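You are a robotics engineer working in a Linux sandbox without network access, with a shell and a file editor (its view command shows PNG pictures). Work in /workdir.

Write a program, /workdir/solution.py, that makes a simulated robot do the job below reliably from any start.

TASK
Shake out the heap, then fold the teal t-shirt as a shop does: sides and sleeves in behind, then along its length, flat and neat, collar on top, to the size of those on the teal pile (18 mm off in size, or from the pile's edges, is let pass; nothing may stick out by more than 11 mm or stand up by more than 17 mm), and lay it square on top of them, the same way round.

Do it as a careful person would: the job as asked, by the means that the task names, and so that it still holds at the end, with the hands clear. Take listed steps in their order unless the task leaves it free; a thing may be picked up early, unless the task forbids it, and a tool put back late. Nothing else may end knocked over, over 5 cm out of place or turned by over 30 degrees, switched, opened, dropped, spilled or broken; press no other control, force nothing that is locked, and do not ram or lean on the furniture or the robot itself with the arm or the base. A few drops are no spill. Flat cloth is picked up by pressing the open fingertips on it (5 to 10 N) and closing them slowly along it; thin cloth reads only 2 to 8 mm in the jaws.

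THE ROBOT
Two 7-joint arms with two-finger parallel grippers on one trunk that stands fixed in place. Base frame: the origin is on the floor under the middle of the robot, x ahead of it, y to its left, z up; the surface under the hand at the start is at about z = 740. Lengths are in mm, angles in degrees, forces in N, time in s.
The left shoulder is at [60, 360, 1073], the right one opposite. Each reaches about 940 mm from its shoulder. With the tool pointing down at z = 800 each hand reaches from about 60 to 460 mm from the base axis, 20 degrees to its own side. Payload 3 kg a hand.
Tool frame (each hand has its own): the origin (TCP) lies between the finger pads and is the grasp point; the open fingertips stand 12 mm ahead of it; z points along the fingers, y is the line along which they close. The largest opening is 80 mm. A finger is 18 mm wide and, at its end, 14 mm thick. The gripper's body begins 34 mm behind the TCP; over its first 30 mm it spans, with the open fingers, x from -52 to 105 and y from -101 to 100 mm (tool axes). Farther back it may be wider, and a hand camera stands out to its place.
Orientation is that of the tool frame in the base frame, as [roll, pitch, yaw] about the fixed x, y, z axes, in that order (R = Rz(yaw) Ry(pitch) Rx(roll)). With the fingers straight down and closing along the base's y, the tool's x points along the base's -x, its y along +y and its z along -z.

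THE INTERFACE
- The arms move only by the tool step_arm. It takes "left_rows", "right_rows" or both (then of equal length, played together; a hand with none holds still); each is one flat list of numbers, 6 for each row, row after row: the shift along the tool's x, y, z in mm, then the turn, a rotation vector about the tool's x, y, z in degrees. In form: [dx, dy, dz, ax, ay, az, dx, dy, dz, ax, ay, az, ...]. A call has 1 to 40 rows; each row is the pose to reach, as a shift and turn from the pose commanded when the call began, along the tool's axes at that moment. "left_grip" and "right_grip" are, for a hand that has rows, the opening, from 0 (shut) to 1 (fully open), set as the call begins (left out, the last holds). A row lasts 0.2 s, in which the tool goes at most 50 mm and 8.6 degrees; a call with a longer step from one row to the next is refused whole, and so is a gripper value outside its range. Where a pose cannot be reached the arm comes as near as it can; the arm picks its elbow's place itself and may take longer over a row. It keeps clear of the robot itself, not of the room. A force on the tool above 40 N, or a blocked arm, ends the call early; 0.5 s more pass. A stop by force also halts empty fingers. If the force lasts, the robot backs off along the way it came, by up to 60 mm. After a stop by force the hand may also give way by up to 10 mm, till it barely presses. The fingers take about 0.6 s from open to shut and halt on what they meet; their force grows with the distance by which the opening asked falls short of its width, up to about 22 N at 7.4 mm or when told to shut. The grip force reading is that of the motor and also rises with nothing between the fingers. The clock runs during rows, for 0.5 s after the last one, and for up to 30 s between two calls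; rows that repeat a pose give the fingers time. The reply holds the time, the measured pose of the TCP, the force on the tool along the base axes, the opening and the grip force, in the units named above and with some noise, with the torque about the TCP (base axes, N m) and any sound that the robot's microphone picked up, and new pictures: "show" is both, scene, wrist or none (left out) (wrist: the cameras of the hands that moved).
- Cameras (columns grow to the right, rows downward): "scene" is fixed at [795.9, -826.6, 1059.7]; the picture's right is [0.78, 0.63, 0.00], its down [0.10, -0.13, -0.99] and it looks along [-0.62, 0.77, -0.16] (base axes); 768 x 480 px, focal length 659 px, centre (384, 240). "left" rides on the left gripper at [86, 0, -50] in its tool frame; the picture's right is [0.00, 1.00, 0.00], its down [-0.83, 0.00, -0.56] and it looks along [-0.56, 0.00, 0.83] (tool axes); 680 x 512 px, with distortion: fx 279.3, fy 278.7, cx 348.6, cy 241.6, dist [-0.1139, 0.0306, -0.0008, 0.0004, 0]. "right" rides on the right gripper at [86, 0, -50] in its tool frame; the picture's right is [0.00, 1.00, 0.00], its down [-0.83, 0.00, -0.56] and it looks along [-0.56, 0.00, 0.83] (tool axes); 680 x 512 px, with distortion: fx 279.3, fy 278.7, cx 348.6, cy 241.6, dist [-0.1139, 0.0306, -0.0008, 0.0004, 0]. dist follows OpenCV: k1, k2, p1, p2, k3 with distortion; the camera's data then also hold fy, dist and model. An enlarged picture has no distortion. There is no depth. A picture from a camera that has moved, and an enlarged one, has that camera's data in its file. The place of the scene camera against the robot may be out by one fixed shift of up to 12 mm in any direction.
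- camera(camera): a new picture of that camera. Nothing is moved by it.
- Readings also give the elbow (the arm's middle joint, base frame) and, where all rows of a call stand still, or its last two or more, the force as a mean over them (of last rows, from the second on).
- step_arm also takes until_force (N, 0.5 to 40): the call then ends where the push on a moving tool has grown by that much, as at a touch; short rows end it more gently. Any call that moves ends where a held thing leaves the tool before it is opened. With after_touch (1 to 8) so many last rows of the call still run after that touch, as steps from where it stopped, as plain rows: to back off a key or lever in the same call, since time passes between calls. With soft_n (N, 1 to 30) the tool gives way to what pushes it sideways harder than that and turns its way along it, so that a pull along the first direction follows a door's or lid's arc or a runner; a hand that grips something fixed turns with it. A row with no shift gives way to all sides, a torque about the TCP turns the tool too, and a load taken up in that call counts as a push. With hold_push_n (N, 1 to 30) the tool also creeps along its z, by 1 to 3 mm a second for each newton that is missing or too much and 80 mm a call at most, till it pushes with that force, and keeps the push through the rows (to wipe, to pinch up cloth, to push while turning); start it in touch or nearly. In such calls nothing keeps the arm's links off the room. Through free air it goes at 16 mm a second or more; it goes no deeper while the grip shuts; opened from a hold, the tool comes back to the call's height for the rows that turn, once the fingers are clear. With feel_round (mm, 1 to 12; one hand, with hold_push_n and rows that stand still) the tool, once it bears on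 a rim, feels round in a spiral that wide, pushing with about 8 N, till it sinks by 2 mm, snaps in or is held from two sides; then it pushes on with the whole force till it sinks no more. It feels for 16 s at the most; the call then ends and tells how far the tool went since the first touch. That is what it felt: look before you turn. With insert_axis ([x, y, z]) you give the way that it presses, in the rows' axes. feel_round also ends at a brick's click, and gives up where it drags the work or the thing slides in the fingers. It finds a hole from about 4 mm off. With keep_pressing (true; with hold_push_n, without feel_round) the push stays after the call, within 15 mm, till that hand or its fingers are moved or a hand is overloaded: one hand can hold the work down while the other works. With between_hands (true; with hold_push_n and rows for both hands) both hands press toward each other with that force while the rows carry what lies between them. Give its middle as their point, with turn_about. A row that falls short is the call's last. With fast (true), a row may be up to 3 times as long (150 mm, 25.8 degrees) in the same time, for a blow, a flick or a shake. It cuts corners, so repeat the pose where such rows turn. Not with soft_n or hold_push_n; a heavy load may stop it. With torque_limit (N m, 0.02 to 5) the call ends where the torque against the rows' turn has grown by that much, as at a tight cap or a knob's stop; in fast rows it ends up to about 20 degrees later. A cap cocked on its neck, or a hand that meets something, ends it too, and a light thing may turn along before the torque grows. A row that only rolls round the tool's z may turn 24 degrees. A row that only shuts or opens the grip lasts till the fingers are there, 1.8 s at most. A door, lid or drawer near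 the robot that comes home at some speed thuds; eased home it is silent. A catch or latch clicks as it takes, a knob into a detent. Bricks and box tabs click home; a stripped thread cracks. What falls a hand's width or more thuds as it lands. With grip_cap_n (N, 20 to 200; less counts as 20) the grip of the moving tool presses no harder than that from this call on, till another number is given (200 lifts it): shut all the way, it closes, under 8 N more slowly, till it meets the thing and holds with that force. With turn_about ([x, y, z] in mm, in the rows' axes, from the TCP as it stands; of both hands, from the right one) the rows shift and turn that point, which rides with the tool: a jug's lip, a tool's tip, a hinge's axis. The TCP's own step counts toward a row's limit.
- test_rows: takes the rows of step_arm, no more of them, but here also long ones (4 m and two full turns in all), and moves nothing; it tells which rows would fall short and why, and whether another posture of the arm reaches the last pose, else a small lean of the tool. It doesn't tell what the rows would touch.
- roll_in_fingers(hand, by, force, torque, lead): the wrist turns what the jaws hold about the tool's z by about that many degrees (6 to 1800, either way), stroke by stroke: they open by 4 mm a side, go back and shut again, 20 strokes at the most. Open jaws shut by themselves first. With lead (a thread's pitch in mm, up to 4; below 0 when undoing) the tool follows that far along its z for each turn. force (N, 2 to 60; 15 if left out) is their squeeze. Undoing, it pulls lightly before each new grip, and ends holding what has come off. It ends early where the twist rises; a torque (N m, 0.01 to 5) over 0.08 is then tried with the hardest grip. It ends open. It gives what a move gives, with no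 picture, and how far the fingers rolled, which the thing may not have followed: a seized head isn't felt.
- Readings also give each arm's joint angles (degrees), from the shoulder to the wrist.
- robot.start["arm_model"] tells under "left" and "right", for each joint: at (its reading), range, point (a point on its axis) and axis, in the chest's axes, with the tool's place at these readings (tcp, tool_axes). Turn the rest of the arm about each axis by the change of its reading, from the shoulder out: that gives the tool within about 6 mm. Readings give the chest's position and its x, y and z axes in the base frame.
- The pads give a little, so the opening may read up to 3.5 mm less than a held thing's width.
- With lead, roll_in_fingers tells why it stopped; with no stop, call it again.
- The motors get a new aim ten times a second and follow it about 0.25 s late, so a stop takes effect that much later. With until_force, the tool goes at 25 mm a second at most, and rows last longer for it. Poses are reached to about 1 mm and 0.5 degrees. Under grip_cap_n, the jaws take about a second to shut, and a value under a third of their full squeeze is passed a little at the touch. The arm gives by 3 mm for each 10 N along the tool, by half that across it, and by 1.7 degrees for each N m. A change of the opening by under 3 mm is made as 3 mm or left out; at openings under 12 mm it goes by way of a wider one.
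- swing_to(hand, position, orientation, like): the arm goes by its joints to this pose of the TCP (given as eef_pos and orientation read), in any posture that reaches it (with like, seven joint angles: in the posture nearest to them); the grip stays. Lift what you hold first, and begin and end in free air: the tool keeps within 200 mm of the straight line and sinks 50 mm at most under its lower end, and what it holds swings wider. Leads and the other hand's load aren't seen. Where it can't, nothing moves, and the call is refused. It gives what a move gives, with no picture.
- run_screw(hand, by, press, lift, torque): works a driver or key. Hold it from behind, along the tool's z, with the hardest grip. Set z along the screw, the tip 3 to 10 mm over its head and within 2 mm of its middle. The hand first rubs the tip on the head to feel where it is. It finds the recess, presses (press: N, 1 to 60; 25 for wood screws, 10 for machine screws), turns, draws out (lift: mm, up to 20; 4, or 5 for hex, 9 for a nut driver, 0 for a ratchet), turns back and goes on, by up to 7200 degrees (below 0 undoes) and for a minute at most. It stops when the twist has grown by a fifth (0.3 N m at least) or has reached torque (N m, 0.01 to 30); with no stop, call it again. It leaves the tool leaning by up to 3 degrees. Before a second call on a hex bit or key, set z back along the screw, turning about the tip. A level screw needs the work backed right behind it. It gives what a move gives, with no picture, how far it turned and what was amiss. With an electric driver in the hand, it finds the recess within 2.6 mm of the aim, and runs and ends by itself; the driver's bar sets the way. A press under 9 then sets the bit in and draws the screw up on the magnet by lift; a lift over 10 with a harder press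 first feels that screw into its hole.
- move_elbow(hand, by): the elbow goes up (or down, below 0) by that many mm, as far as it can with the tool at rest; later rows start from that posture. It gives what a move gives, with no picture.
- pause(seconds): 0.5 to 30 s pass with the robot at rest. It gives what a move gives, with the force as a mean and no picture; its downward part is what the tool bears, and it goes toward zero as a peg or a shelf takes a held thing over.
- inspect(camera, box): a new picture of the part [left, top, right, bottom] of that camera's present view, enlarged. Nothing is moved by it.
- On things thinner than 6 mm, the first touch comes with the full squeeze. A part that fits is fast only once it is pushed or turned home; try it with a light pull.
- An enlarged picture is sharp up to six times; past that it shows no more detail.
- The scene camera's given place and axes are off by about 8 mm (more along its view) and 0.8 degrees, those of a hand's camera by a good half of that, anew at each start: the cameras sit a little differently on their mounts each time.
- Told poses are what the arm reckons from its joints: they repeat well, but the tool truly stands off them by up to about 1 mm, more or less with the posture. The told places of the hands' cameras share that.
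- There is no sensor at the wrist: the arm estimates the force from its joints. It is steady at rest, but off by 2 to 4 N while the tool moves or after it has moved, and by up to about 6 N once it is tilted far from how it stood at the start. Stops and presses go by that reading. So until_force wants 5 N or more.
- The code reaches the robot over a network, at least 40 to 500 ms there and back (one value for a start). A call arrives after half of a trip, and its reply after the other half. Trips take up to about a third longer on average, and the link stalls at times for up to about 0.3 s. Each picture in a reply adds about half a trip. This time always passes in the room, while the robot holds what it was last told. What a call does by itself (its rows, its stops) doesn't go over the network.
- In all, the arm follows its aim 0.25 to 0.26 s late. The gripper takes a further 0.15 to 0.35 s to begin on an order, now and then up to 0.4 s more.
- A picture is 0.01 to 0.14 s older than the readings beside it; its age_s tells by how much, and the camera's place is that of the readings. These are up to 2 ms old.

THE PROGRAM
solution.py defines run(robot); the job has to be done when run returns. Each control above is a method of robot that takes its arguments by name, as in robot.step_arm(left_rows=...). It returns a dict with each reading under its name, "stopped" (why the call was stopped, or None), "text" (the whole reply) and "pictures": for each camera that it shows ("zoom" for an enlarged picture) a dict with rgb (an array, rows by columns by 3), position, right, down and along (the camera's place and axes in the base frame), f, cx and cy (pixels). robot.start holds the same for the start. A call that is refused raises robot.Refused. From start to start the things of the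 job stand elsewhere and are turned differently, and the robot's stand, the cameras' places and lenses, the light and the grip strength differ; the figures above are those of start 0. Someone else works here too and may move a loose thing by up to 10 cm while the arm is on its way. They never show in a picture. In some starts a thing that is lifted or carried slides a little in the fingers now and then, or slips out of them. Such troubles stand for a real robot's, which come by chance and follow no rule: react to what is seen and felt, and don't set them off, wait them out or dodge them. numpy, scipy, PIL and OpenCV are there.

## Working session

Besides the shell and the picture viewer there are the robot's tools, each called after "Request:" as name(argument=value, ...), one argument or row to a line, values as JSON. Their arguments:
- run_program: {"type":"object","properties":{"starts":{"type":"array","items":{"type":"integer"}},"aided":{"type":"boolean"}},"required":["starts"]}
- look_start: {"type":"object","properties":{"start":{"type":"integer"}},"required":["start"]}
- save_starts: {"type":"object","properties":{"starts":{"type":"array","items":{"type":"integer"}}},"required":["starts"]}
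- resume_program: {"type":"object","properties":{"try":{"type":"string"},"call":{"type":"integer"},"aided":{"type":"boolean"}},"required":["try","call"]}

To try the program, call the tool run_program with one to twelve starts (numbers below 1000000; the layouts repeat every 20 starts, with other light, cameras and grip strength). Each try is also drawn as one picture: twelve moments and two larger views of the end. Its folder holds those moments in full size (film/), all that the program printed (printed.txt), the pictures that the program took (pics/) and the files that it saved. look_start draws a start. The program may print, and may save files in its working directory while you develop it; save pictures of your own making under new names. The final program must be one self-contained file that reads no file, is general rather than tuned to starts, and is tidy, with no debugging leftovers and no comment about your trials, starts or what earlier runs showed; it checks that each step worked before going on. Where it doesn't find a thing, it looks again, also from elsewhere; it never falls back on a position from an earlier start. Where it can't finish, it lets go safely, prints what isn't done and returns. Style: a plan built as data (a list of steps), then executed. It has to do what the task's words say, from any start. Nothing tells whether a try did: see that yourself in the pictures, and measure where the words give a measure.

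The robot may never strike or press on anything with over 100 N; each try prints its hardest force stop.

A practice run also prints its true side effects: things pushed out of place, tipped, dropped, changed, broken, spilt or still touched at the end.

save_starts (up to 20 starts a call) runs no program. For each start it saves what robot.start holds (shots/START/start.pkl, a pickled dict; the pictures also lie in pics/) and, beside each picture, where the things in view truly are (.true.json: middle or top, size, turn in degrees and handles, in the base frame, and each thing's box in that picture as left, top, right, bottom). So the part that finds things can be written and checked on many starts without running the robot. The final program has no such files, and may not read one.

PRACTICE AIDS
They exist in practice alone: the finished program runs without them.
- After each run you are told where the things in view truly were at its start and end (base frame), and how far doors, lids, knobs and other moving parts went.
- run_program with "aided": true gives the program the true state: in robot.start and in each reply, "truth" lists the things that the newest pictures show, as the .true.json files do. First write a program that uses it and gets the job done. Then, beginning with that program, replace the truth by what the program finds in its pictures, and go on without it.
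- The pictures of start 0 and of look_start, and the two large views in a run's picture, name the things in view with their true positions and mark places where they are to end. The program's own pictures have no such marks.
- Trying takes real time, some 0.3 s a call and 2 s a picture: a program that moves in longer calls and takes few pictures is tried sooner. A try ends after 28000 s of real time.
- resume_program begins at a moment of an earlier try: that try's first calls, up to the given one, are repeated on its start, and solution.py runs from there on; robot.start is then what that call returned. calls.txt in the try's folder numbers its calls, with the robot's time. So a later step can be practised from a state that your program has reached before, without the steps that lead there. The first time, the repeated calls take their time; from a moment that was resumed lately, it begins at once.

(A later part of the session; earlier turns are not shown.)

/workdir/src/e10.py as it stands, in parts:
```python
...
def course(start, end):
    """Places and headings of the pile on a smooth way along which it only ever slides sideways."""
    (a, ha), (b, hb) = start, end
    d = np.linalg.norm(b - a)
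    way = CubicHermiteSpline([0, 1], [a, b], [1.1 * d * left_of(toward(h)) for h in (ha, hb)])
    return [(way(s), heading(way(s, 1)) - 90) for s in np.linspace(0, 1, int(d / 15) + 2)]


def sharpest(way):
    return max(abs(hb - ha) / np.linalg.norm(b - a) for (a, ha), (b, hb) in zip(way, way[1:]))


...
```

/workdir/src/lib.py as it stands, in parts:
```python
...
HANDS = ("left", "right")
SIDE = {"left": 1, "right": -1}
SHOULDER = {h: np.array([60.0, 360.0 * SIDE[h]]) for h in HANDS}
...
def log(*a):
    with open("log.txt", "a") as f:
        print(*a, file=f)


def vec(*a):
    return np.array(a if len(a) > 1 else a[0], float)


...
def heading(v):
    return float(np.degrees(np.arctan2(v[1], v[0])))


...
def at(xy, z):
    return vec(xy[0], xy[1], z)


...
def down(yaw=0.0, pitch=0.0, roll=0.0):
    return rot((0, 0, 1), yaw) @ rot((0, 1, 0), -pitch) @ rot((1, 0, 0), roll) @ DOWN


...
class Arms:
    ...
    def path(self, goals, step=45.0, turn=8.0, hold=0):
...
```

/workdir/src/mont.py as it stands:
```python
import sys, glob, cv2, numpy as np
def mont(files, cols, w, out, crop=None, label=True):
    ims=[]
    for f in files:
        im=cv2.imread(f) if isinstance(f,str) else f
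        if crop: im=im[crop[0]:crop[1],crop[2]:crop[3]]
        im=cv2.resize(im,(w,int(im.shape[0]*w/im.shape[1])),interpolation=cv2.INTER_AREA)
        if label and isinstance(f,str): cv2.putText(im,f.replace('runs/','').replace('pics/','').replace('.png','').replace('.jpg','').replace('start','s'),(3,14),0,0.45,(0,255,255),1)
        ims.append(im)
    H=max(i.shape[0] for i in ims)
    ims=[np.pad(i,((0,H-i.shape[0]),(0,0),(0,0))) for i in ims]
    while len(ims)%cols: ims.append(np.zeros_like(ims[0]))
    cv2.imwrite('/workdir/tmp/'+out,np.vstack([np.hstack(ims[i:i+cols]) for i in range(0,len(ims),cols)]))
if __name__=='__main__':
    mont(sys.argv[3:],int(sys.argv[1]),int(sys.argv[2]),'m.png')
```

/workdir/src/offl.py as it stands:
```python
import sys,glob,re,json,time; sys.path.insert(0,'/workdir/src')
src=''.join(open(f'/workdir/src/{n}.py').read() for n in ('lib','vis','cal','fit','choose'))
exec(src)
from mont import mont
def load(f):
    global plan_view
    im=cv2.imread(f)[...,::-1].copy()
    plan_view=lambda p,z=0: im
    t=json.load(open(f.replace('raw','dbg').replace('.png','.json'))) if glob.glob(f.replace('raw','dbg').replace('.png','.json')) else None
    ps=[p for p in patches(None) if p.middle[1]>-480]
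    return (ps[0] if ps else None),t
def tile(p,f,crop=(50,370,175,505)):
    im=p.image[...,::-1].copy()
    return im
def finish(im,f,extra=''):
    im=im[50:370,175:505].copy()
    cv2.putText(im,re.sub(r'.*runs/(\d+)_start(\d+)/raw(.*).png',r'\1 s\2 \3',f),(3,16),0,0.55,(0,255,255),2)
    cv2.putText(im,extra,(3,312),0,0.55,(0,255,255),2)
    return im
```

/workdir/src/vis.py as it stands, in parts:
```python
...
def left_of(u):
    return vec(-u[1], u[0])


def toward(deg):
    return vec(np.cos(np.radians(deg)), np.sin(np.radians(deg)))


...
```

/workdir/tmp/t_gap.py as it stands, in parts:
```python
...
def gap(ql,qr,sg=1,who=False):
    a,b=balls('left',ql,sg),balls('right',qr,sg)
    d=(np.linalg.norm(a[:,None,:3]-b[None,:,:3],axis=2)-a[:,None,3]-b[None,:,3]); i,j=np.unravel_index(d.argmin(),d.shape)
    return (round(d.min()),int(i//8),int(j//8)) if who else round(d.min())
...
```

View /workdir/tmp/m.png

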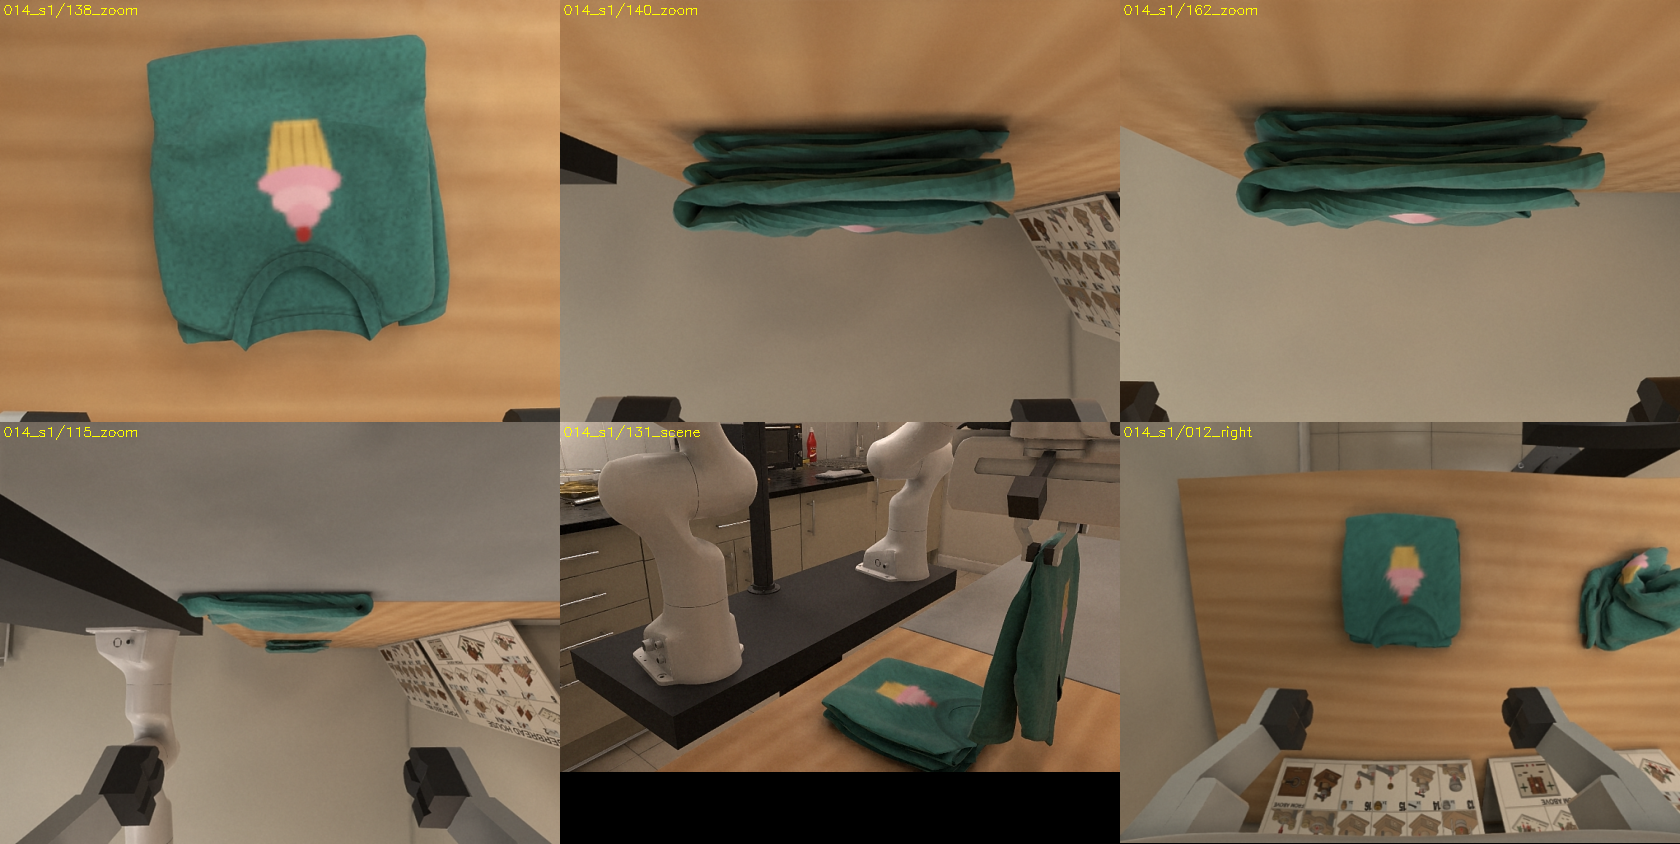

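```bash
cd /workdir && cat tmp/t_gap.py; python3 - <<'E'
import glob,re,json,numpy as np
for d in sorted(glob.glob('runs/01[0-4]_start*')+glob.glob('runs/00[5-9]_start*')):
    try: L=open(d+'/log.txt').read().split('\n')
    except: continue
    T=[];first=None
    for i,l in enumerate(L):
        if re.match(r'#\d+ (shut|touch)',l): break
        if l.startswith('   T '):
            T.append(np.array(eval(re.match(r'   T (\[\[.*\]\])',l)[1]))[:,:2])
    B=[eval(re.search(r'(\[\(\[.*\)\])',l)[1]) for l in L if l.startswith('PILE pile') and '[([' in l]
    mv=np.abs(T[-1]-T[0]).mean() if T else -1
    pm=np.linalg.norm(np.subtract(B[-1][0][0],B[0][0][0])) if len(B)>1 else -1
    if mv>3 or pm>2: print(d,round(mv),round(pm))
E
python3 src/final.py 014 1 3 4 5 8 2
```

```text
import sys; sys.path.insert(0,'/workdir/src')
import numpy as np, kin
exec(open('/workdir/src/lib.py').read())
def near_pt(p,a,q,b):
    t=np.linalg.lstsq(np.column_stack([a,-b]),q-p,rcond=None)[0]; return p+t[0]*a
def balls(h,q,sg=1):
    P,T,pts,ax=kin.fk(h,q,True); b=[]
    sh=near_pt(pts[1],ax[1],pts[0],ax[0]); el=near_pt(pts[3],ax[3],pts[2],ax[2]); wr=near_pt(pts[5],ax[5],pts[4],ax[4])
    u3=ax[2]*np.sign(ax[2]@(el-sh)); u5=ax[4]*np.sign(ax[4]@(wr-el)); j7=P-T[:,2]*210; a6=ax[5]*sg
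    for a,c,r in((sh+u3*96,sh+u3*260,60),(el-ax[3]*60,el+ax[3]*60,60),(wr-u5*330,wr-u5*210,58),(wr-u5*200+a6*70,wr+a6*80,42),(wr-a6*20,wr+a6*70,52),(wr,j7,50),(j7-T[:,2]*20,j7+T[:,2]*90,48)):
        b+=[(*(a+(c-a)*t),r) for t in np.linspace(0,1,8)]
    b+=[(*(P+T@[0,y,-65]),35) for y in(-70,-35,0,35,70)]+[(*(P+T@[90,0,-55]),22),(*P,15)]
    return np.array(b)
def gap(ql,qr,sg=1,who=False):
    a,b=balls('left',ql,sg),balls('right',qr,sg)
    d=(np.linalg.norm(a[:,None,:3]-b[None,:,:3],axis=2)-a[:,None,3]-b[None,:,3]); i,j=np.unravel_index(d.argmin(),d.shape)
    return (round(d.min()),int(i//8),int(j//8)) if who else round(d.min())
if __name__=='__main__':
  for sg in (1,-1):
    print('blocked',[gap(*x,sg,True) for x in (([34,48,25,91,-26,46,70],[-10,65,41,76,-46,56,40]),([44,40,13,99,-13,43,63],[20,53,-2,81,3,46,17]),([-29,80,75,75,-76,78,38],[31,59,38,71,-36,62,77]),([78,39,-20,106,-4,29,66],[16,58,5,73,-6,49,23]),([78,34,-21,111,-5,29,65],[12,58,12,71,-12,52,26]))])
    print('ok',[gap(*x,sg,True) for x in (([37,57,23,85,-28,44,71],[14,57,6,78,-8,46,22]),([48,53,12,87,-14,41,65],[19,55,-2,82,3,43,15]),([64,51,-6,89,8,40,54],[19,60,0,73,0,47,19]),([43,54,19,88,-23,42,73],[11,57,7,79,-8,44,20]))])
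1 pile [ 455. -259.] 4.0 seen [ 1.1 -0.7] 0.6 | s -111.0 126.0 t -116.0 120.0 top 816.0 mid [-2, -1] 792.0 N [118, -1] own [[120, 79], [119, -59], [24, 10], [19, -39]] corners [[-107, 103, 792], [-106, -105, 798], [118, -107, 785], [114, 121, 781]]
3 pile [ 491. -260.] 16.0 seen [ 1.9 -2.4] 0.5 | s -117.0 125.0 t -122.0 116.0 top 819.0 mid [-7, -5] 793.0 N [116, 0] own [[111, 94], [107, -85], [-5, -16], [16, -40]] corners [[-112, 100, 800], [-109, -109, 800], [104, -116, 766], [110, 122, 778]]
4 pile [366.   4.] 7.0 seen [ 0.6 -1.4] 0.0 | s -118.0 133.0 t -118.0 107.0 top 815.0 mid [-9, -5] 792.0 N [99, -13] own [[120, 42], [123, -45], [-21, -14], [-2, -7]] corners [[-108, 107, 796], [-109, -111, 806], [130, -105, 779], [136, 101, 789]]
5 pile [ 480. -258.] 11.0 seen [ 0.3 -0.5] 0.2 | s -129.0 119.0 t -118.0 116.0 top 817.0 mid [-18, -4] 793.0 N [104, 1] own [[101, 93], [102, -71], [30, -16], [-21, -12]] corners [[-124, 106, 805], [-120, -107, 802], [99, -113, 778], [95, 124, 763]]
2 pile [395.  -6.] 6.0 seen [ 0.8 -0.1] 0.1 | s -117.0 132.0 t -119.0 118.0 top 813.0 mid [-4, -1] 792.0 N [111, 2] own [[127, 56], [127, -33], [-29, -20], [-26, 11]] corners [[-109, 102, 798], [-101, -111, 795], [134, -96, 772], [134, 103, 774]]
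```

View /workdir/tmp/m.png

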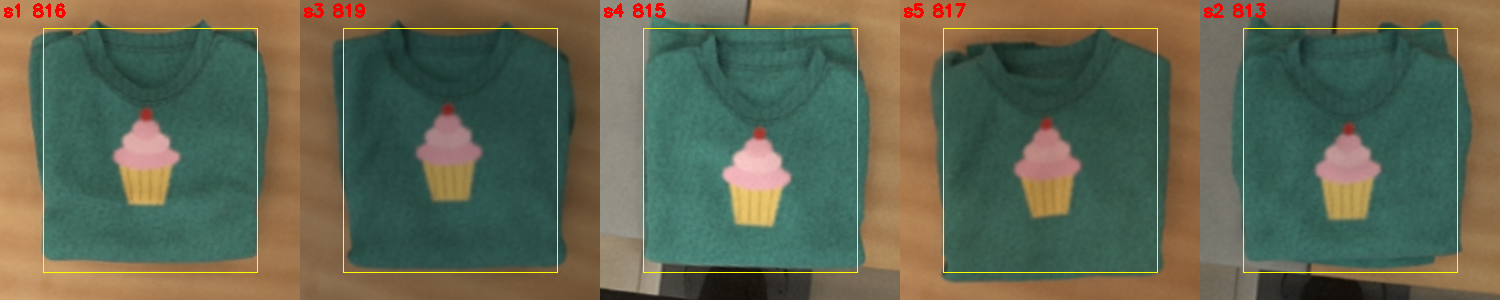

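```bash
cd /workdir && grep -v '^   T' runs/014_start3/log.txt | cut -c1-200 | grep -A14 "PILE fetched" | head -60; grep -v '^   T' runs/014_start3/log.txt | cut -c1-200 | grep -A12 " carry " | head -40; python3 - <<'E'
import json,glob,re,numpy as np
for s in range(20):
    t=json.load(open(f'shots/{s}/pics/000_right.true.json'))['things']
    for f in ('left','scene'):
        t+=json.load(open(f'shots/{s}/pics/000_{f}.true.json'))['things']
    b=[x for x in t if x['name'].startswith('folded')]; h=[x for x in t if x['name']=='teal t-shirt']
    print(s,b[0]['centre'] if b else None,(b[0]['yaw']+90) if b else None,h[0]['centre'],h[0]['top_z'])
for s in range(12):
    f=sorted(glob.glob(f'runs/014_start{s}/dbg*hem.json'))[-1]; t=json.load(open(f)); print(s,np.mean(t['own_corners'][:2],0),t['neck'])
E
```

```text
PILE fetched [ 492.9 -262.4] 16.5 227 200 [([491.0, -260.0, 771.0], 16.0, 0), ([502.0, -255.0, 750.0], 14.0, 0)]
#85 hover t=244.1 wall=1756 stop=None
   l p=[511.8, 97.9, 773.2] err=1.5/0.3 F=[-0.3, -1.8, 0.3] w=33.1 q=[152, -51, -126, 123, -58, 46, -24]
   r p=[506.3, -68.6, 771.5] err=1.1/0.3 F=[-3.7, -1.0, 1.6] w=33.1 q=[25, 31, 7, 125, -1, 29, -58]
#86 touch t=245.5 wall=1772 stop=None
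   l p=[510.9, 98.4, 761.2] err=3.8/0.4 F=[-0.4, -1.2, 3.4] w=33.1 q=[153, -52, -127, 123, -59, 45, -24]
   r p=[506.8, -68.4, 764.5] err=0.7/0.2 F=[-3.1, -0.1, 2.7] w=33.1 q=[25, 32, 7, 125, -1, 28, -58]
#87 shut t=247.1 wall=1795 stop=None
   l p=[494.5, 98.0, 761.1] err=0.5/0.5 F=[0.6, -2.0, 4.6] w=5.6 q=[152, -51, -127, 126, -60, 44, -21]
   r p=[491.1, -68.3, 764.5] err=0.6/0.2 F=[0.1, 2.1, 4.8] w=6.2 q=[25, 31, 8, 128, -1, 27, -57]
inset 28.73820236169051
#88 raise t=250.9 wall=1839 stop=None
   l p=[357.8, 98.3, 1052.0] err=0.9/0.3 F=[-1.2, -0.2, 0.8] w=5.5 q=[102, -45, -55, 145, -38, 70, -18]
   r p=[354.9, -68.0, 1052.7] err=0.6/0.1 F=[-4.1, 1.0, 0.5] w=6.2 q=[33, -22, 11, 144, 5, 58, -49]
#89 carry t=256.7 wall=1896 stop=None
#89 carry t=256.7 wall=1896 stop=None
   l p=[623.7, -130.9, 1052.1] err=6.8/0.7 F=[-0.1, -0.2, 0.0] w=5.6 q=[36, 40, 9, 62, -6, 78, -31]
   r p=[674.4, -295.5, 1052.7] err=1.9/0.3 F=[-3.6, 2.9, 4.0] w=6.2 q=[16, 13, -10, 104, 2, 63, -102]
#90 lay t=262.7 wall=1954 stop=None
   l p=[623.9, -134.9, 1022.9] err=326.5/12.0 F=[-1.8, -1.8, -0.8] w=5.5 q=[4, 78, 95, 60, -82, 100, -8]
   r p=[670.8, -296.4, 1012.4] err=319.5/11.9 F=[-1.8, 0.9, 1.4] w=6.1 q=[-57, 38, 74, 106, -40, 68, -75]
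#91 lay SHORT t=267.6 wall=2015 stop=None
   l p=[377.9, -209.1, 821.0] err=0.4/0.2 F=[0.8, -0.9, 1.6] w=5.5 q=[6, 80, 78, 99, -92, 82, 32]
   r p=[425.4, -369.9, 822.3] err=1.4/0.3 F=[-0.2, 1.3, 2.7] w=6.1 q=[-85, 23, 64, 159, -82, 12, -50]
#92 release t=272.5 wall=2039 stop=None
   l p=[378.5, -209.4, 890.6] err=0.7/0.2 F=[-1.5, 1.1, 0.8] w=64.4 q=[4, 76, 84, 100, -88, 88, 30]
   r p=[425.4, -370.3, 891.6] err=0.6/0.5 F=[-1.8, -0.2, 1.4] w=64.0 q=[-125, 26, 108, 165, -55, 22, -73]
#93 park t=277.4 wall=2045 stop=None
0 [474.0, -704.0, 771.0] -12.0 [497.0, -275.0, 775.0] 868.0
1 [455.0, -744.0, 771.0] 0.0 [480.0, -295.0, 775.0] 867.0
2 [498.0, -617.0, 771.0] 22.0 [480.0, -295.0, 775.0] 867.0
3 [455.0, -730.0, 771.0] -25.0 [480.0, -295.0, 775.0] 867.0
4 [529.0, -652.0, 771.0] 18.0 [480.0, -295.0, 775.0] 867.0
5 [523.0, -676.0, 771.0] 7.0 [480.0, -295.0, 775.0] 867.0
6 [564.0, -666.0, 771.0] 4.0 [497.0, -275.0, 775.0] 868.0
7 [489.0, -641.0, 771.0] 0.0 [480.0, -295.0, 775.0] 867.0
8 [520.0, -689.0, 771.0] -21.0 [497.0, -275.0, 775.0] 868.0
9 None None [497.0, -275.0, 775.0] 868.0
10 [480.0, -622.0, 771.0] -9.0 [497.0, -275.0, 775.0] 868.0
11 [481.0, -679.0, 771.0] -18.0 [480.0, -295.0, 775.0] 867.0
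12 [494.0, -637.0, 771.0] -14.0 [480.0, -295.0, 775.0] 867.0
13 [451.0, -687.0, 771.0] -10.0 [497.0, -275.0, 775.0] 868.0
14 [538.0, -676.0, 771.0] -7.0 [497.0, -275.0, 775.0] 868.0
15 [547.0, -708.0, 771.0] 21.0 [480.0, -295.0, 775.0] 867.0
16 [550.0, -722.0, 771.0] 28.0 [480.0, -295.0, 775.0] 867.0
17 [559.0, -667.0, 771.0] 23.0 [497.0, -275.0, 775.0] 868.0
18 [528.0, -654.0, 771.0] 31.0 [497.0, -275.0, 775.0] 868.0
19 [574.0, -725.0, 771.0] -11.0 [480.0, -295.0, 775.0] 867.0
0 [748.5  42.5 753. ] [293.0, 3.0, 742.0]
1 [765.   -4.  747.5] [292.0, -15.0, 742.0]
2 [768.   -6.  748.5] [295.0, -6.0, 742.0]
3 [766.5  14.  748. ] [290.0, 20.0, 742.0]
4 [767.   27.5 750.5] [294.0, 2.0, 742.0]
5 [765.5  33.5 754.5] [293.0, -2.0, 744.0]
6 [760.    1.5 745. ] [291.0, 28.0, 742.0]
7 [765.5   2.  749.5] [289.0, 9.0, 742.0]
8 [766.   31.  753.5] [299.0, 26.0, 742.0]
9 [760.   19.5 750. ] [289.0, -17.0, 742.0]
10 [764.   14.5 752.5] [286.0, 1.0, 742.0]
11 [758.   23.  757.5] [302.0, 16.0, 742.0]
```

```bash
cd /workdir && cat > tmp/t_lay.py <<'E'
import sys; sys.path.insert(0,'/workdir/tmp'); sys.path.insert(0,'/workdir/src')
from t_gap import *
exec(open('/workdir/src/vis.py').read())
print('s1 carry',gap([27,49,32,52,-24,85,-34],[-11,5,14,115,-1,60,-91],-1,True),'s1 lay',gap([31,40,32,110,-32,39,-3],[-11,1,13,172,0,7,-93],-1,True))
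print('s3 carry',gap([36,40,9,62,-6,78,-31],[16,13,-10,104,2,63,-102],-1,True))
print('s1 pinch',gap([5,34,25,127,-23,29,-42],[2,33,25,129,-24,28,-44],-1,True),'fold',gap([23,18,19,156,-38,9,-10],[28,16,12,160,-33,6,-19],-1,True))
def seed(h,p,yaw,q3=0):
    q1=-SIDE[h]*heading(p[:2]-SHOULDER[h]); return [q1,20,q3,100,0,70,q1+SIDE[h]*yaw]
for x,y in((450,-250),(480,-250),(450,-280),(480,-280),(510,-260)):
  for deg in(-16,-8,0,8,16):
    up=toward(deg); out=[]
    for s,z in((160,275),(120,190),(0,85),(-106,28)):
        q={};E=0
        for h in HANDS:
            p=at(vec(x,y)+s*up+SIDE[h]*82*left_of(up),781+z); yaw=deg-90*SIDE[h]
            q[h],e,ea=kin.ik(h,p,down(yaw),seed(h,p,yaw,10)); E=max(E,e)
        out.append((gap(q['left'],q['right'],-1),round(E),round(q['left'][3]),round(q['right'][3])))
    print(x,y,deg,out)
E
python3 tmp/t_lay.py; python3 -c "
import pickle;M=pickle.load(open('shots/0/start.pkl','rb'))['arm_model'];print(M['left']['range'],M['right']['range'])"
```

```text
s1 carry (71, 5, 4) s1 lay (62, 5, 4)
s3 carry (42, 5, 4)
s1 pinch (74, 5, 5) fold (66, 5, 5)
450 -250 -16 [(62, 17, 34, 125), (54, 0, 58, 138), (64, 0, 98, 162), (64, 0, 118, 174)]
450 -250 -8 [(54, 3, 31, 122), (59, 0, 68, 135), (64, 0, 101, 160), (64, 0, 117, 174)]
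450 -250 0 [(59, 0, 53, 119), (64, 0, 76, 133), (64, 0, 103, 158), (64, 0, 116, 173)]
450 -250 8 [(63, 0, 66, 117), (63, 0, 83, 131), (61, 0, 104, 156), (59, 0, 114, 173)]
450 -250 16 [(55, 0, 76, 115), (54, 0, 90, 129), (49, 0, 105, 154), (44, 0, 111, 171)]
480 -250 -16 [(74, 30, 30, 119), (51, 0, 42, 132), (64, 0, 93, 157), (64, 0, 114, 173)]
480 -250 -8 [(67, 17, 34, 116), (56, 0, 57, 130), (64, 0, 96, 155), (64, 0, 114, 172)]
480 -250 0 [(56, 2, 25, 113), (61, 0, 67, 127), (64, 0, 98, 153), (64, 0, 112, 170)]
480 -250 8 [(63, 0, 55, 110), (63, 0, 76, 124), (62, 0, 100, 150), (61, 0, 110, 168)]
480 -250 16 [(55, 0, 67, 108), (54, 0, 83, 122), (50, 0, 101, 148), (46, 0, 108, 166)]
450 -280 -16 [(76, 30, 33, 125), (50, 0, 40, 138), (64, 0, 91, 162), (64, 0, 112, 173)]
450 -280 -8 [(68, 17, 34, 122), (56, 0, 56, 135), (64, 0, 94, 160), (64, 0, 111, 174)]
450 -280 0 [(57, 1, 27, 119), (62, 0, 67, 133), (64, 0, 96, 158), (64, 0, 110, 173)]
450 -280 8 [(59, 0, 55, 117), (58, 0, 75, 131), (54, 0, 98, 156), (51, 0, 107, 173)]
450 -280 16 [(50, 0, 68, 115), (49, 0, 83, 129), (43, 0, 99, 154), (36, 0, 104, 171)]
480 -280 -16 [(89, 44, 35, 119), (57, 11, 33, 132), (64, 0, 86, 157), (64, 0, 108, 173)]
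480 -280 -8 [(81, 30, 33, 116), (53, 0, 38, 130), (64, 0, 89, 155), (64, 0, 108, 172)]
480 -280 0 [(72, 16, 35, 113), (59, 0, 56, 127), (64, 0, 91, 153), (64, 0, 106, 170)]
480 -280 8 [(59, 0, 34, 111), (58, 0, 67, 125), (55, 0, 93, 151), (53, 0, 104, 168)]
480 -280 16 [(50, 0, 57, 109), (49, 0, 75, 123), (44, 0, 94, 149), (38, 0, 101, 166)]
510 -260 -16 [(97, 53, 44, 113), (61, 17, 37, 126), (64, 0, 85, 151), (64, 0, 108, 168)]
510 -260 -8 [(90, 39, 42, 109), (53, 3, 31, 123), (64, 0, 88, 149), (64, 0, 108, 167)]
510 -260 0 [(75, 20, 30, 106), (58, 0, 51, 121), (64, 0, 90, 147), (64, 0, 107, 165)]
510 -260 8 [(65, 9, 38, 103), (62, 0, 63, 118), (60, 0, 92, 145), (59, 0, 105, 163)]
510 -260 16 [(53, 0, 51, 101), (52, 0, 72, 116), (48, 0, 94, 143), (44, 0, 102, 161)]
[[-164.0, 164.0], [-99.0, 99.0], [-164.0, 164.0], [6.0, 174.0], [-164.0, 164.0], [-33.0, 179.0], [-209.0, 119.0]] [[-164.0, 164.0], [-99.0, 99.0], [-164.0, 164.0], [6.0, 174.0], [-164.0, 164.0], [-33.0, 179.0], [-209.0, 119.0]]
```

```bash
cd /workdir && cat > tmp/t_course.py <<'E'
import sys; sys.path.insert(0,'/workdir/src')
from offl import *
exec(open('/workdir/src/e10.py').read())
P=[(474,-704,-12),(455,-744,0),(498,-617,22),(455,-730,-25),(529,-652,18),(523,-676,7),(564,-666,4),(489,-641,0),(520,-689,-21),(480,-622,-9),(481,-679,-18),(494,-637,-14),(451,-687,-10),(538,-676,-7),(547,-708,21),(550,-722,28),(559,-667,23),(528,-654,31),(574,-725,-11)]
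for x,y,d in P:
    here=(vec(x,y),d)
    w=min((course(here,(vec(X,-252),deg)) for X in (455,470) for deg in (-4,-1,2)),key=sharpest)
    w2=min((course(here,(vec(X,-258),deg)) for X in (460,480,500) for deg in (-12,-6,0,6,12)),key=sharpest)
    print(x,y,d,w[-1][0],round(w[-1][1]),'radius',round(57.3/sharpest(w)),'old',round(57.3/sharpest(w2)),'range',round(min(h for _,h in w)),round(max(h for _,h in w)))
E
python3 tmp/t_course.py; grep -h "COURSE\|PILE fetched\|PILE pile" runs/014_start{1,2,3,4,5,8}/log.txt runs/013_start*/log.txt | cut -c1-200
```

```text
474 -704 -12 [ 470. -252.] 2 radius 697 old 1181 range -12 5
455 -744 0 [ 455. -252.] -1 radius 8936 old 9590 range -1 0
498 -617 22 [ 455. -252.] -4 radius 609 old 580 range -4 22
455 -730 -25 [ 470. -252.] 2 radius 400 old 637 range -25 7
529 -652 18 [ 455. -252.] 2 radius 1195 old 1159 range 2 18
523 -676 7 [ 470. -252.] 2 radius 1495 old 6383 range 2 9
564 -666 4 [ 470. -252.] 2 radius 492 old 2065 range 2 18
489 -641 0 [ 470. -252.] 2 radius 2185 old 3317 range 0 4
520 -689 -21 [ 470. -252.] 2 radius 260 old 401 range -21 16
480 -622 -9 [ 470. -252.] 2 radius 651 old 1485 range -9 5
481 -679 -18 [ 470. -252.] 2 radius 399 old 692 range -18 9
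494 -637 -14 [ 470. -252.] 2 radius 379 old 712 range -14 10
451 -687 -10 [ 470. -252.] 2 radius 1417 old 2439 range -10 2
538 -676 -7 [ 470. -252.] 2 radius 390 old 828 range -7 16
547 -708 21 [ 455. -252.] 2 radius 1174 old 1066 range 2 21
550 -722 28 [ 455. -252.] -1 radius 743 old 698 range -1 28
559 -667 23 [ 470. -252.] 2 radius 969 old 1131 range 2 23
528 -654 31 [ 455. -252.] -4 radius 502 old 490 range -4 31
574 -725 -11 [ 470. -252.] 2 radius 299 old 458 range -11 22
PILE pile [ 456.4 -745. ] -0.4 227 201 [([455.0, -744.0, 771.0], 0.0, 0), ([464.0, -740.0, 750.0], -2.0, 0)]
PILE pile [ 455.9 -744.9] -0.4 226 201 [([455.0, -744.0, 771.0], 0.0, 0), ([464.0, -740.0, 750.0], -2.0, 0)]
COURSE (array([ 460., -258.]), 0.0) 1
PILE fetched [ 456.1 -259.7] 4.6 227 200 [([455.0, -259.0, 771.0], 4.0, 0), ([467.0, -259.0, 750.0], 2.0, 0)]
PILE pile [ 499.  -617.2] 21.5 226 201 [([498.0, -617.0, 771.0], 22.0, 0), ([506.0, -607.0, 750.0], 20.0, 0)]
PILE pile [ 498.9 -616.9] 21.4 226 201 [([498.0, -617.0, 771.0], 22.0, 0), ([506.0, -607.0, 750.0], 20.0, 0)]
COURSE (array([385.50451968,  -4.75220499]), -0.05307605221170775) 10
PILE fetched [395.8  -6.1] 6.1 [([395.0, -6.0, 771.0], 6.0, 0), ([407.0, -4.0, 750.0], 5.0, 0)]
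PILE pile [ 454.6 -731.7] -26.0 227 201 [([455.0, -730.0, 771.0], -25.0, 0), ([465.0, -725.0, 750.0], -28.0, 0)]
PILE pile [ 454.6 -732.1] -25.7 227 200 [([455.0, -730.0, 771.0], -25.0, 0), ([465.0, -725.0, 750.0], -28.0, 0)]
COURSE (array([ 500., -258.]), 12.0) 23
PILE fetched [ 492.9 -262.4] 16.5 227 200 [([491.0, -260.0, 771.0], 16.0, 0), ([502.0, -255.0, 750.0], 14.0, 0)]
PILE pile [ 530.3 -652.7] 17.3 226 201 [([529.0, -652.0, 771.0], 18.0, 0), ([538.0, -639.0, 750.0], 15.0, 0)]
PILE pile [ 530.3 -652.9] 17.2 227 201 [([529.0, -652.0, 771.0], 18.0, 0), ([538.0, -639.0, 750.0], 15.0, 0)]
COURSE (array([383.3457733 ,   5.39308731]), 3.795659838223415) 8
PILE fetched [366.6   2.6] 7.0 [([366.0, 4.0, 771.0], 7.0, 0), ([377.0, 6.0, 750.0], 5.0, 0)]
PILE pile [ 522.7 -676.1] 6.0 225 199 [([523.0, -676.0, 771.0], 7.0, 0), ([535.0, -666.0, 750.0], 4.0, 0)]
PILE pile [ 522.7 -676.3] 6.0 225 199 [([523.0, -676.0, 771.0], 7.0, 0), ([535.0, -666.0, 750.0], 4.0, 0)]
COURSE (array([ 480., -258.]), 6.000000000000014) 0
PILE fetched [ 480.3 -258.5] 11.2 224 198 [([480.0, -258.0, 771.0], 11.0, 0), ([493.0, -256.0, 750.0], 10.0, 0)]
PILE pile [ 520.7 -688.2] -21.2 226 199 [([520.0, -689.0, 771.0], -21.0, 0), ([530.0, -686.0, 750.0], -23.0, 0)]
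PILE pile [ 520.6 -688.6] -21.1 226 199 [([520.0, -689.0, 771.0], -21.0, 0), ([530.0, -686.0, 750.0], -23.0, 0)]
COURSE (array([381.20882533,  41.49161044]), -3.3581599736190952) 44
PILE fetched [395.4  41. ] 1.7 [([396.0, 40.0, 771.0], 2.0, 0), ([404.0, 37.0, 750.0], 0.0, 0)]
PILE pile [ 475.3 -705. ] -12.7 225 199 [([474.0, -704.0, 771.0], -12.0, 0), ([484.0, -707.0, 750.0], -15.0, 0)]
PILE pile [ 475.5 -704.8] -12.7 226 199 [([474.0, -704.0, 771.0], -12.0, 0), ([484.0, -707.0, 750.0], -15.0, 0)]
COURSE (array([424.26091461,  41.86028807]), 1.3923745582541898) 19
PILE pile [ 455.9 -745. ] -0.3 227 201 [([455.0, -744.0, 771.0], 0.0, 0), ([464.0, -740.0, 750.0], -2.0, 0)]
PILE pile [ 480.7 -622.2] -9.6 226 201 [([480.0, -622.0, 771.0], -9.0, 0), ([489.0, -626.0, 750.0], -11.0, 0)]
PILE pile [ 480.3 -678.5] -18.7 227 200 [([481.0, -679.0, 771.0], -18.0, 0), ([491.0, -678.0, 750.0], -21.0, 0)]
PILE pile [ 498.7 -617.4] 21.6 226 201 [([498.0, -617.0, 771.0], 22.0, 0), ([506.0, -607.0, 750.0], 20.0, 0)]
PILE pile [ 454.6 -731.8] -25.8 227 200 [([455.0, -730.0, 771.0], -25.0, 0), ([465.0, -725.0, 750.0], -28.0, 0)]
PILE pile [ 530.3 -652.7] 17.2 227 201 [([529.0, -652.0, 771.0], 18.0, 0), ([538.0, -639.0, 750.0], 15.0, 0)]
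PILE pile [ 530.4 -652.9] 17.4 227 200 [([529.0, -652.0, 771.0], 18.0, 0), ([538.0, -639.0, 750.0], 15.0, 0)]
COURSE (array([391.70054995,  48.88476538]), -5.0497735325629804) 15
PILE pile [ 523.2 -676.3] 5.9 225 199 [([523.0, -676.0, 771.0], 7.0, 0), ([535.0, -666.0, 750.0], 4.0, 0)]
PILE pile [ 563. -667.] 3.6 226 200 [([564.0, -666.0, 771.0], 4.0, 0), ([575.0, -658.0, 750.0], 2.0, 0)]
PILE pile [ 488.6 -643.3] -0.7 224 199 [([489.0, -641.0, 771.0], 0.0, 0), ([498.0, -637.0, 750.0], -3.0, 0)]
PILE pile [ 521.  -688.3] -21.3 226 199 [([520.0, -689.0, 771.0], -21.0, 0), ([530.0, -686.0, 750.0], -23.0, 0)]
PILE pile [ 461.3 -733.8] -6.8 226 200 [([461.0, -733.0, 771.0], -6.0, 0), ([470.0, -735.0, 750.0], -9.0, 0)]
PILE pile [ 461.6 -733.9] -6.7 226 200 [([461.0, -733.0, 771.0], -6.0, 0), ([470.0, -735.0, 750.0], -9.0, 0)]
COURSE (array([ 500., -258.]), -6.0) 5
```

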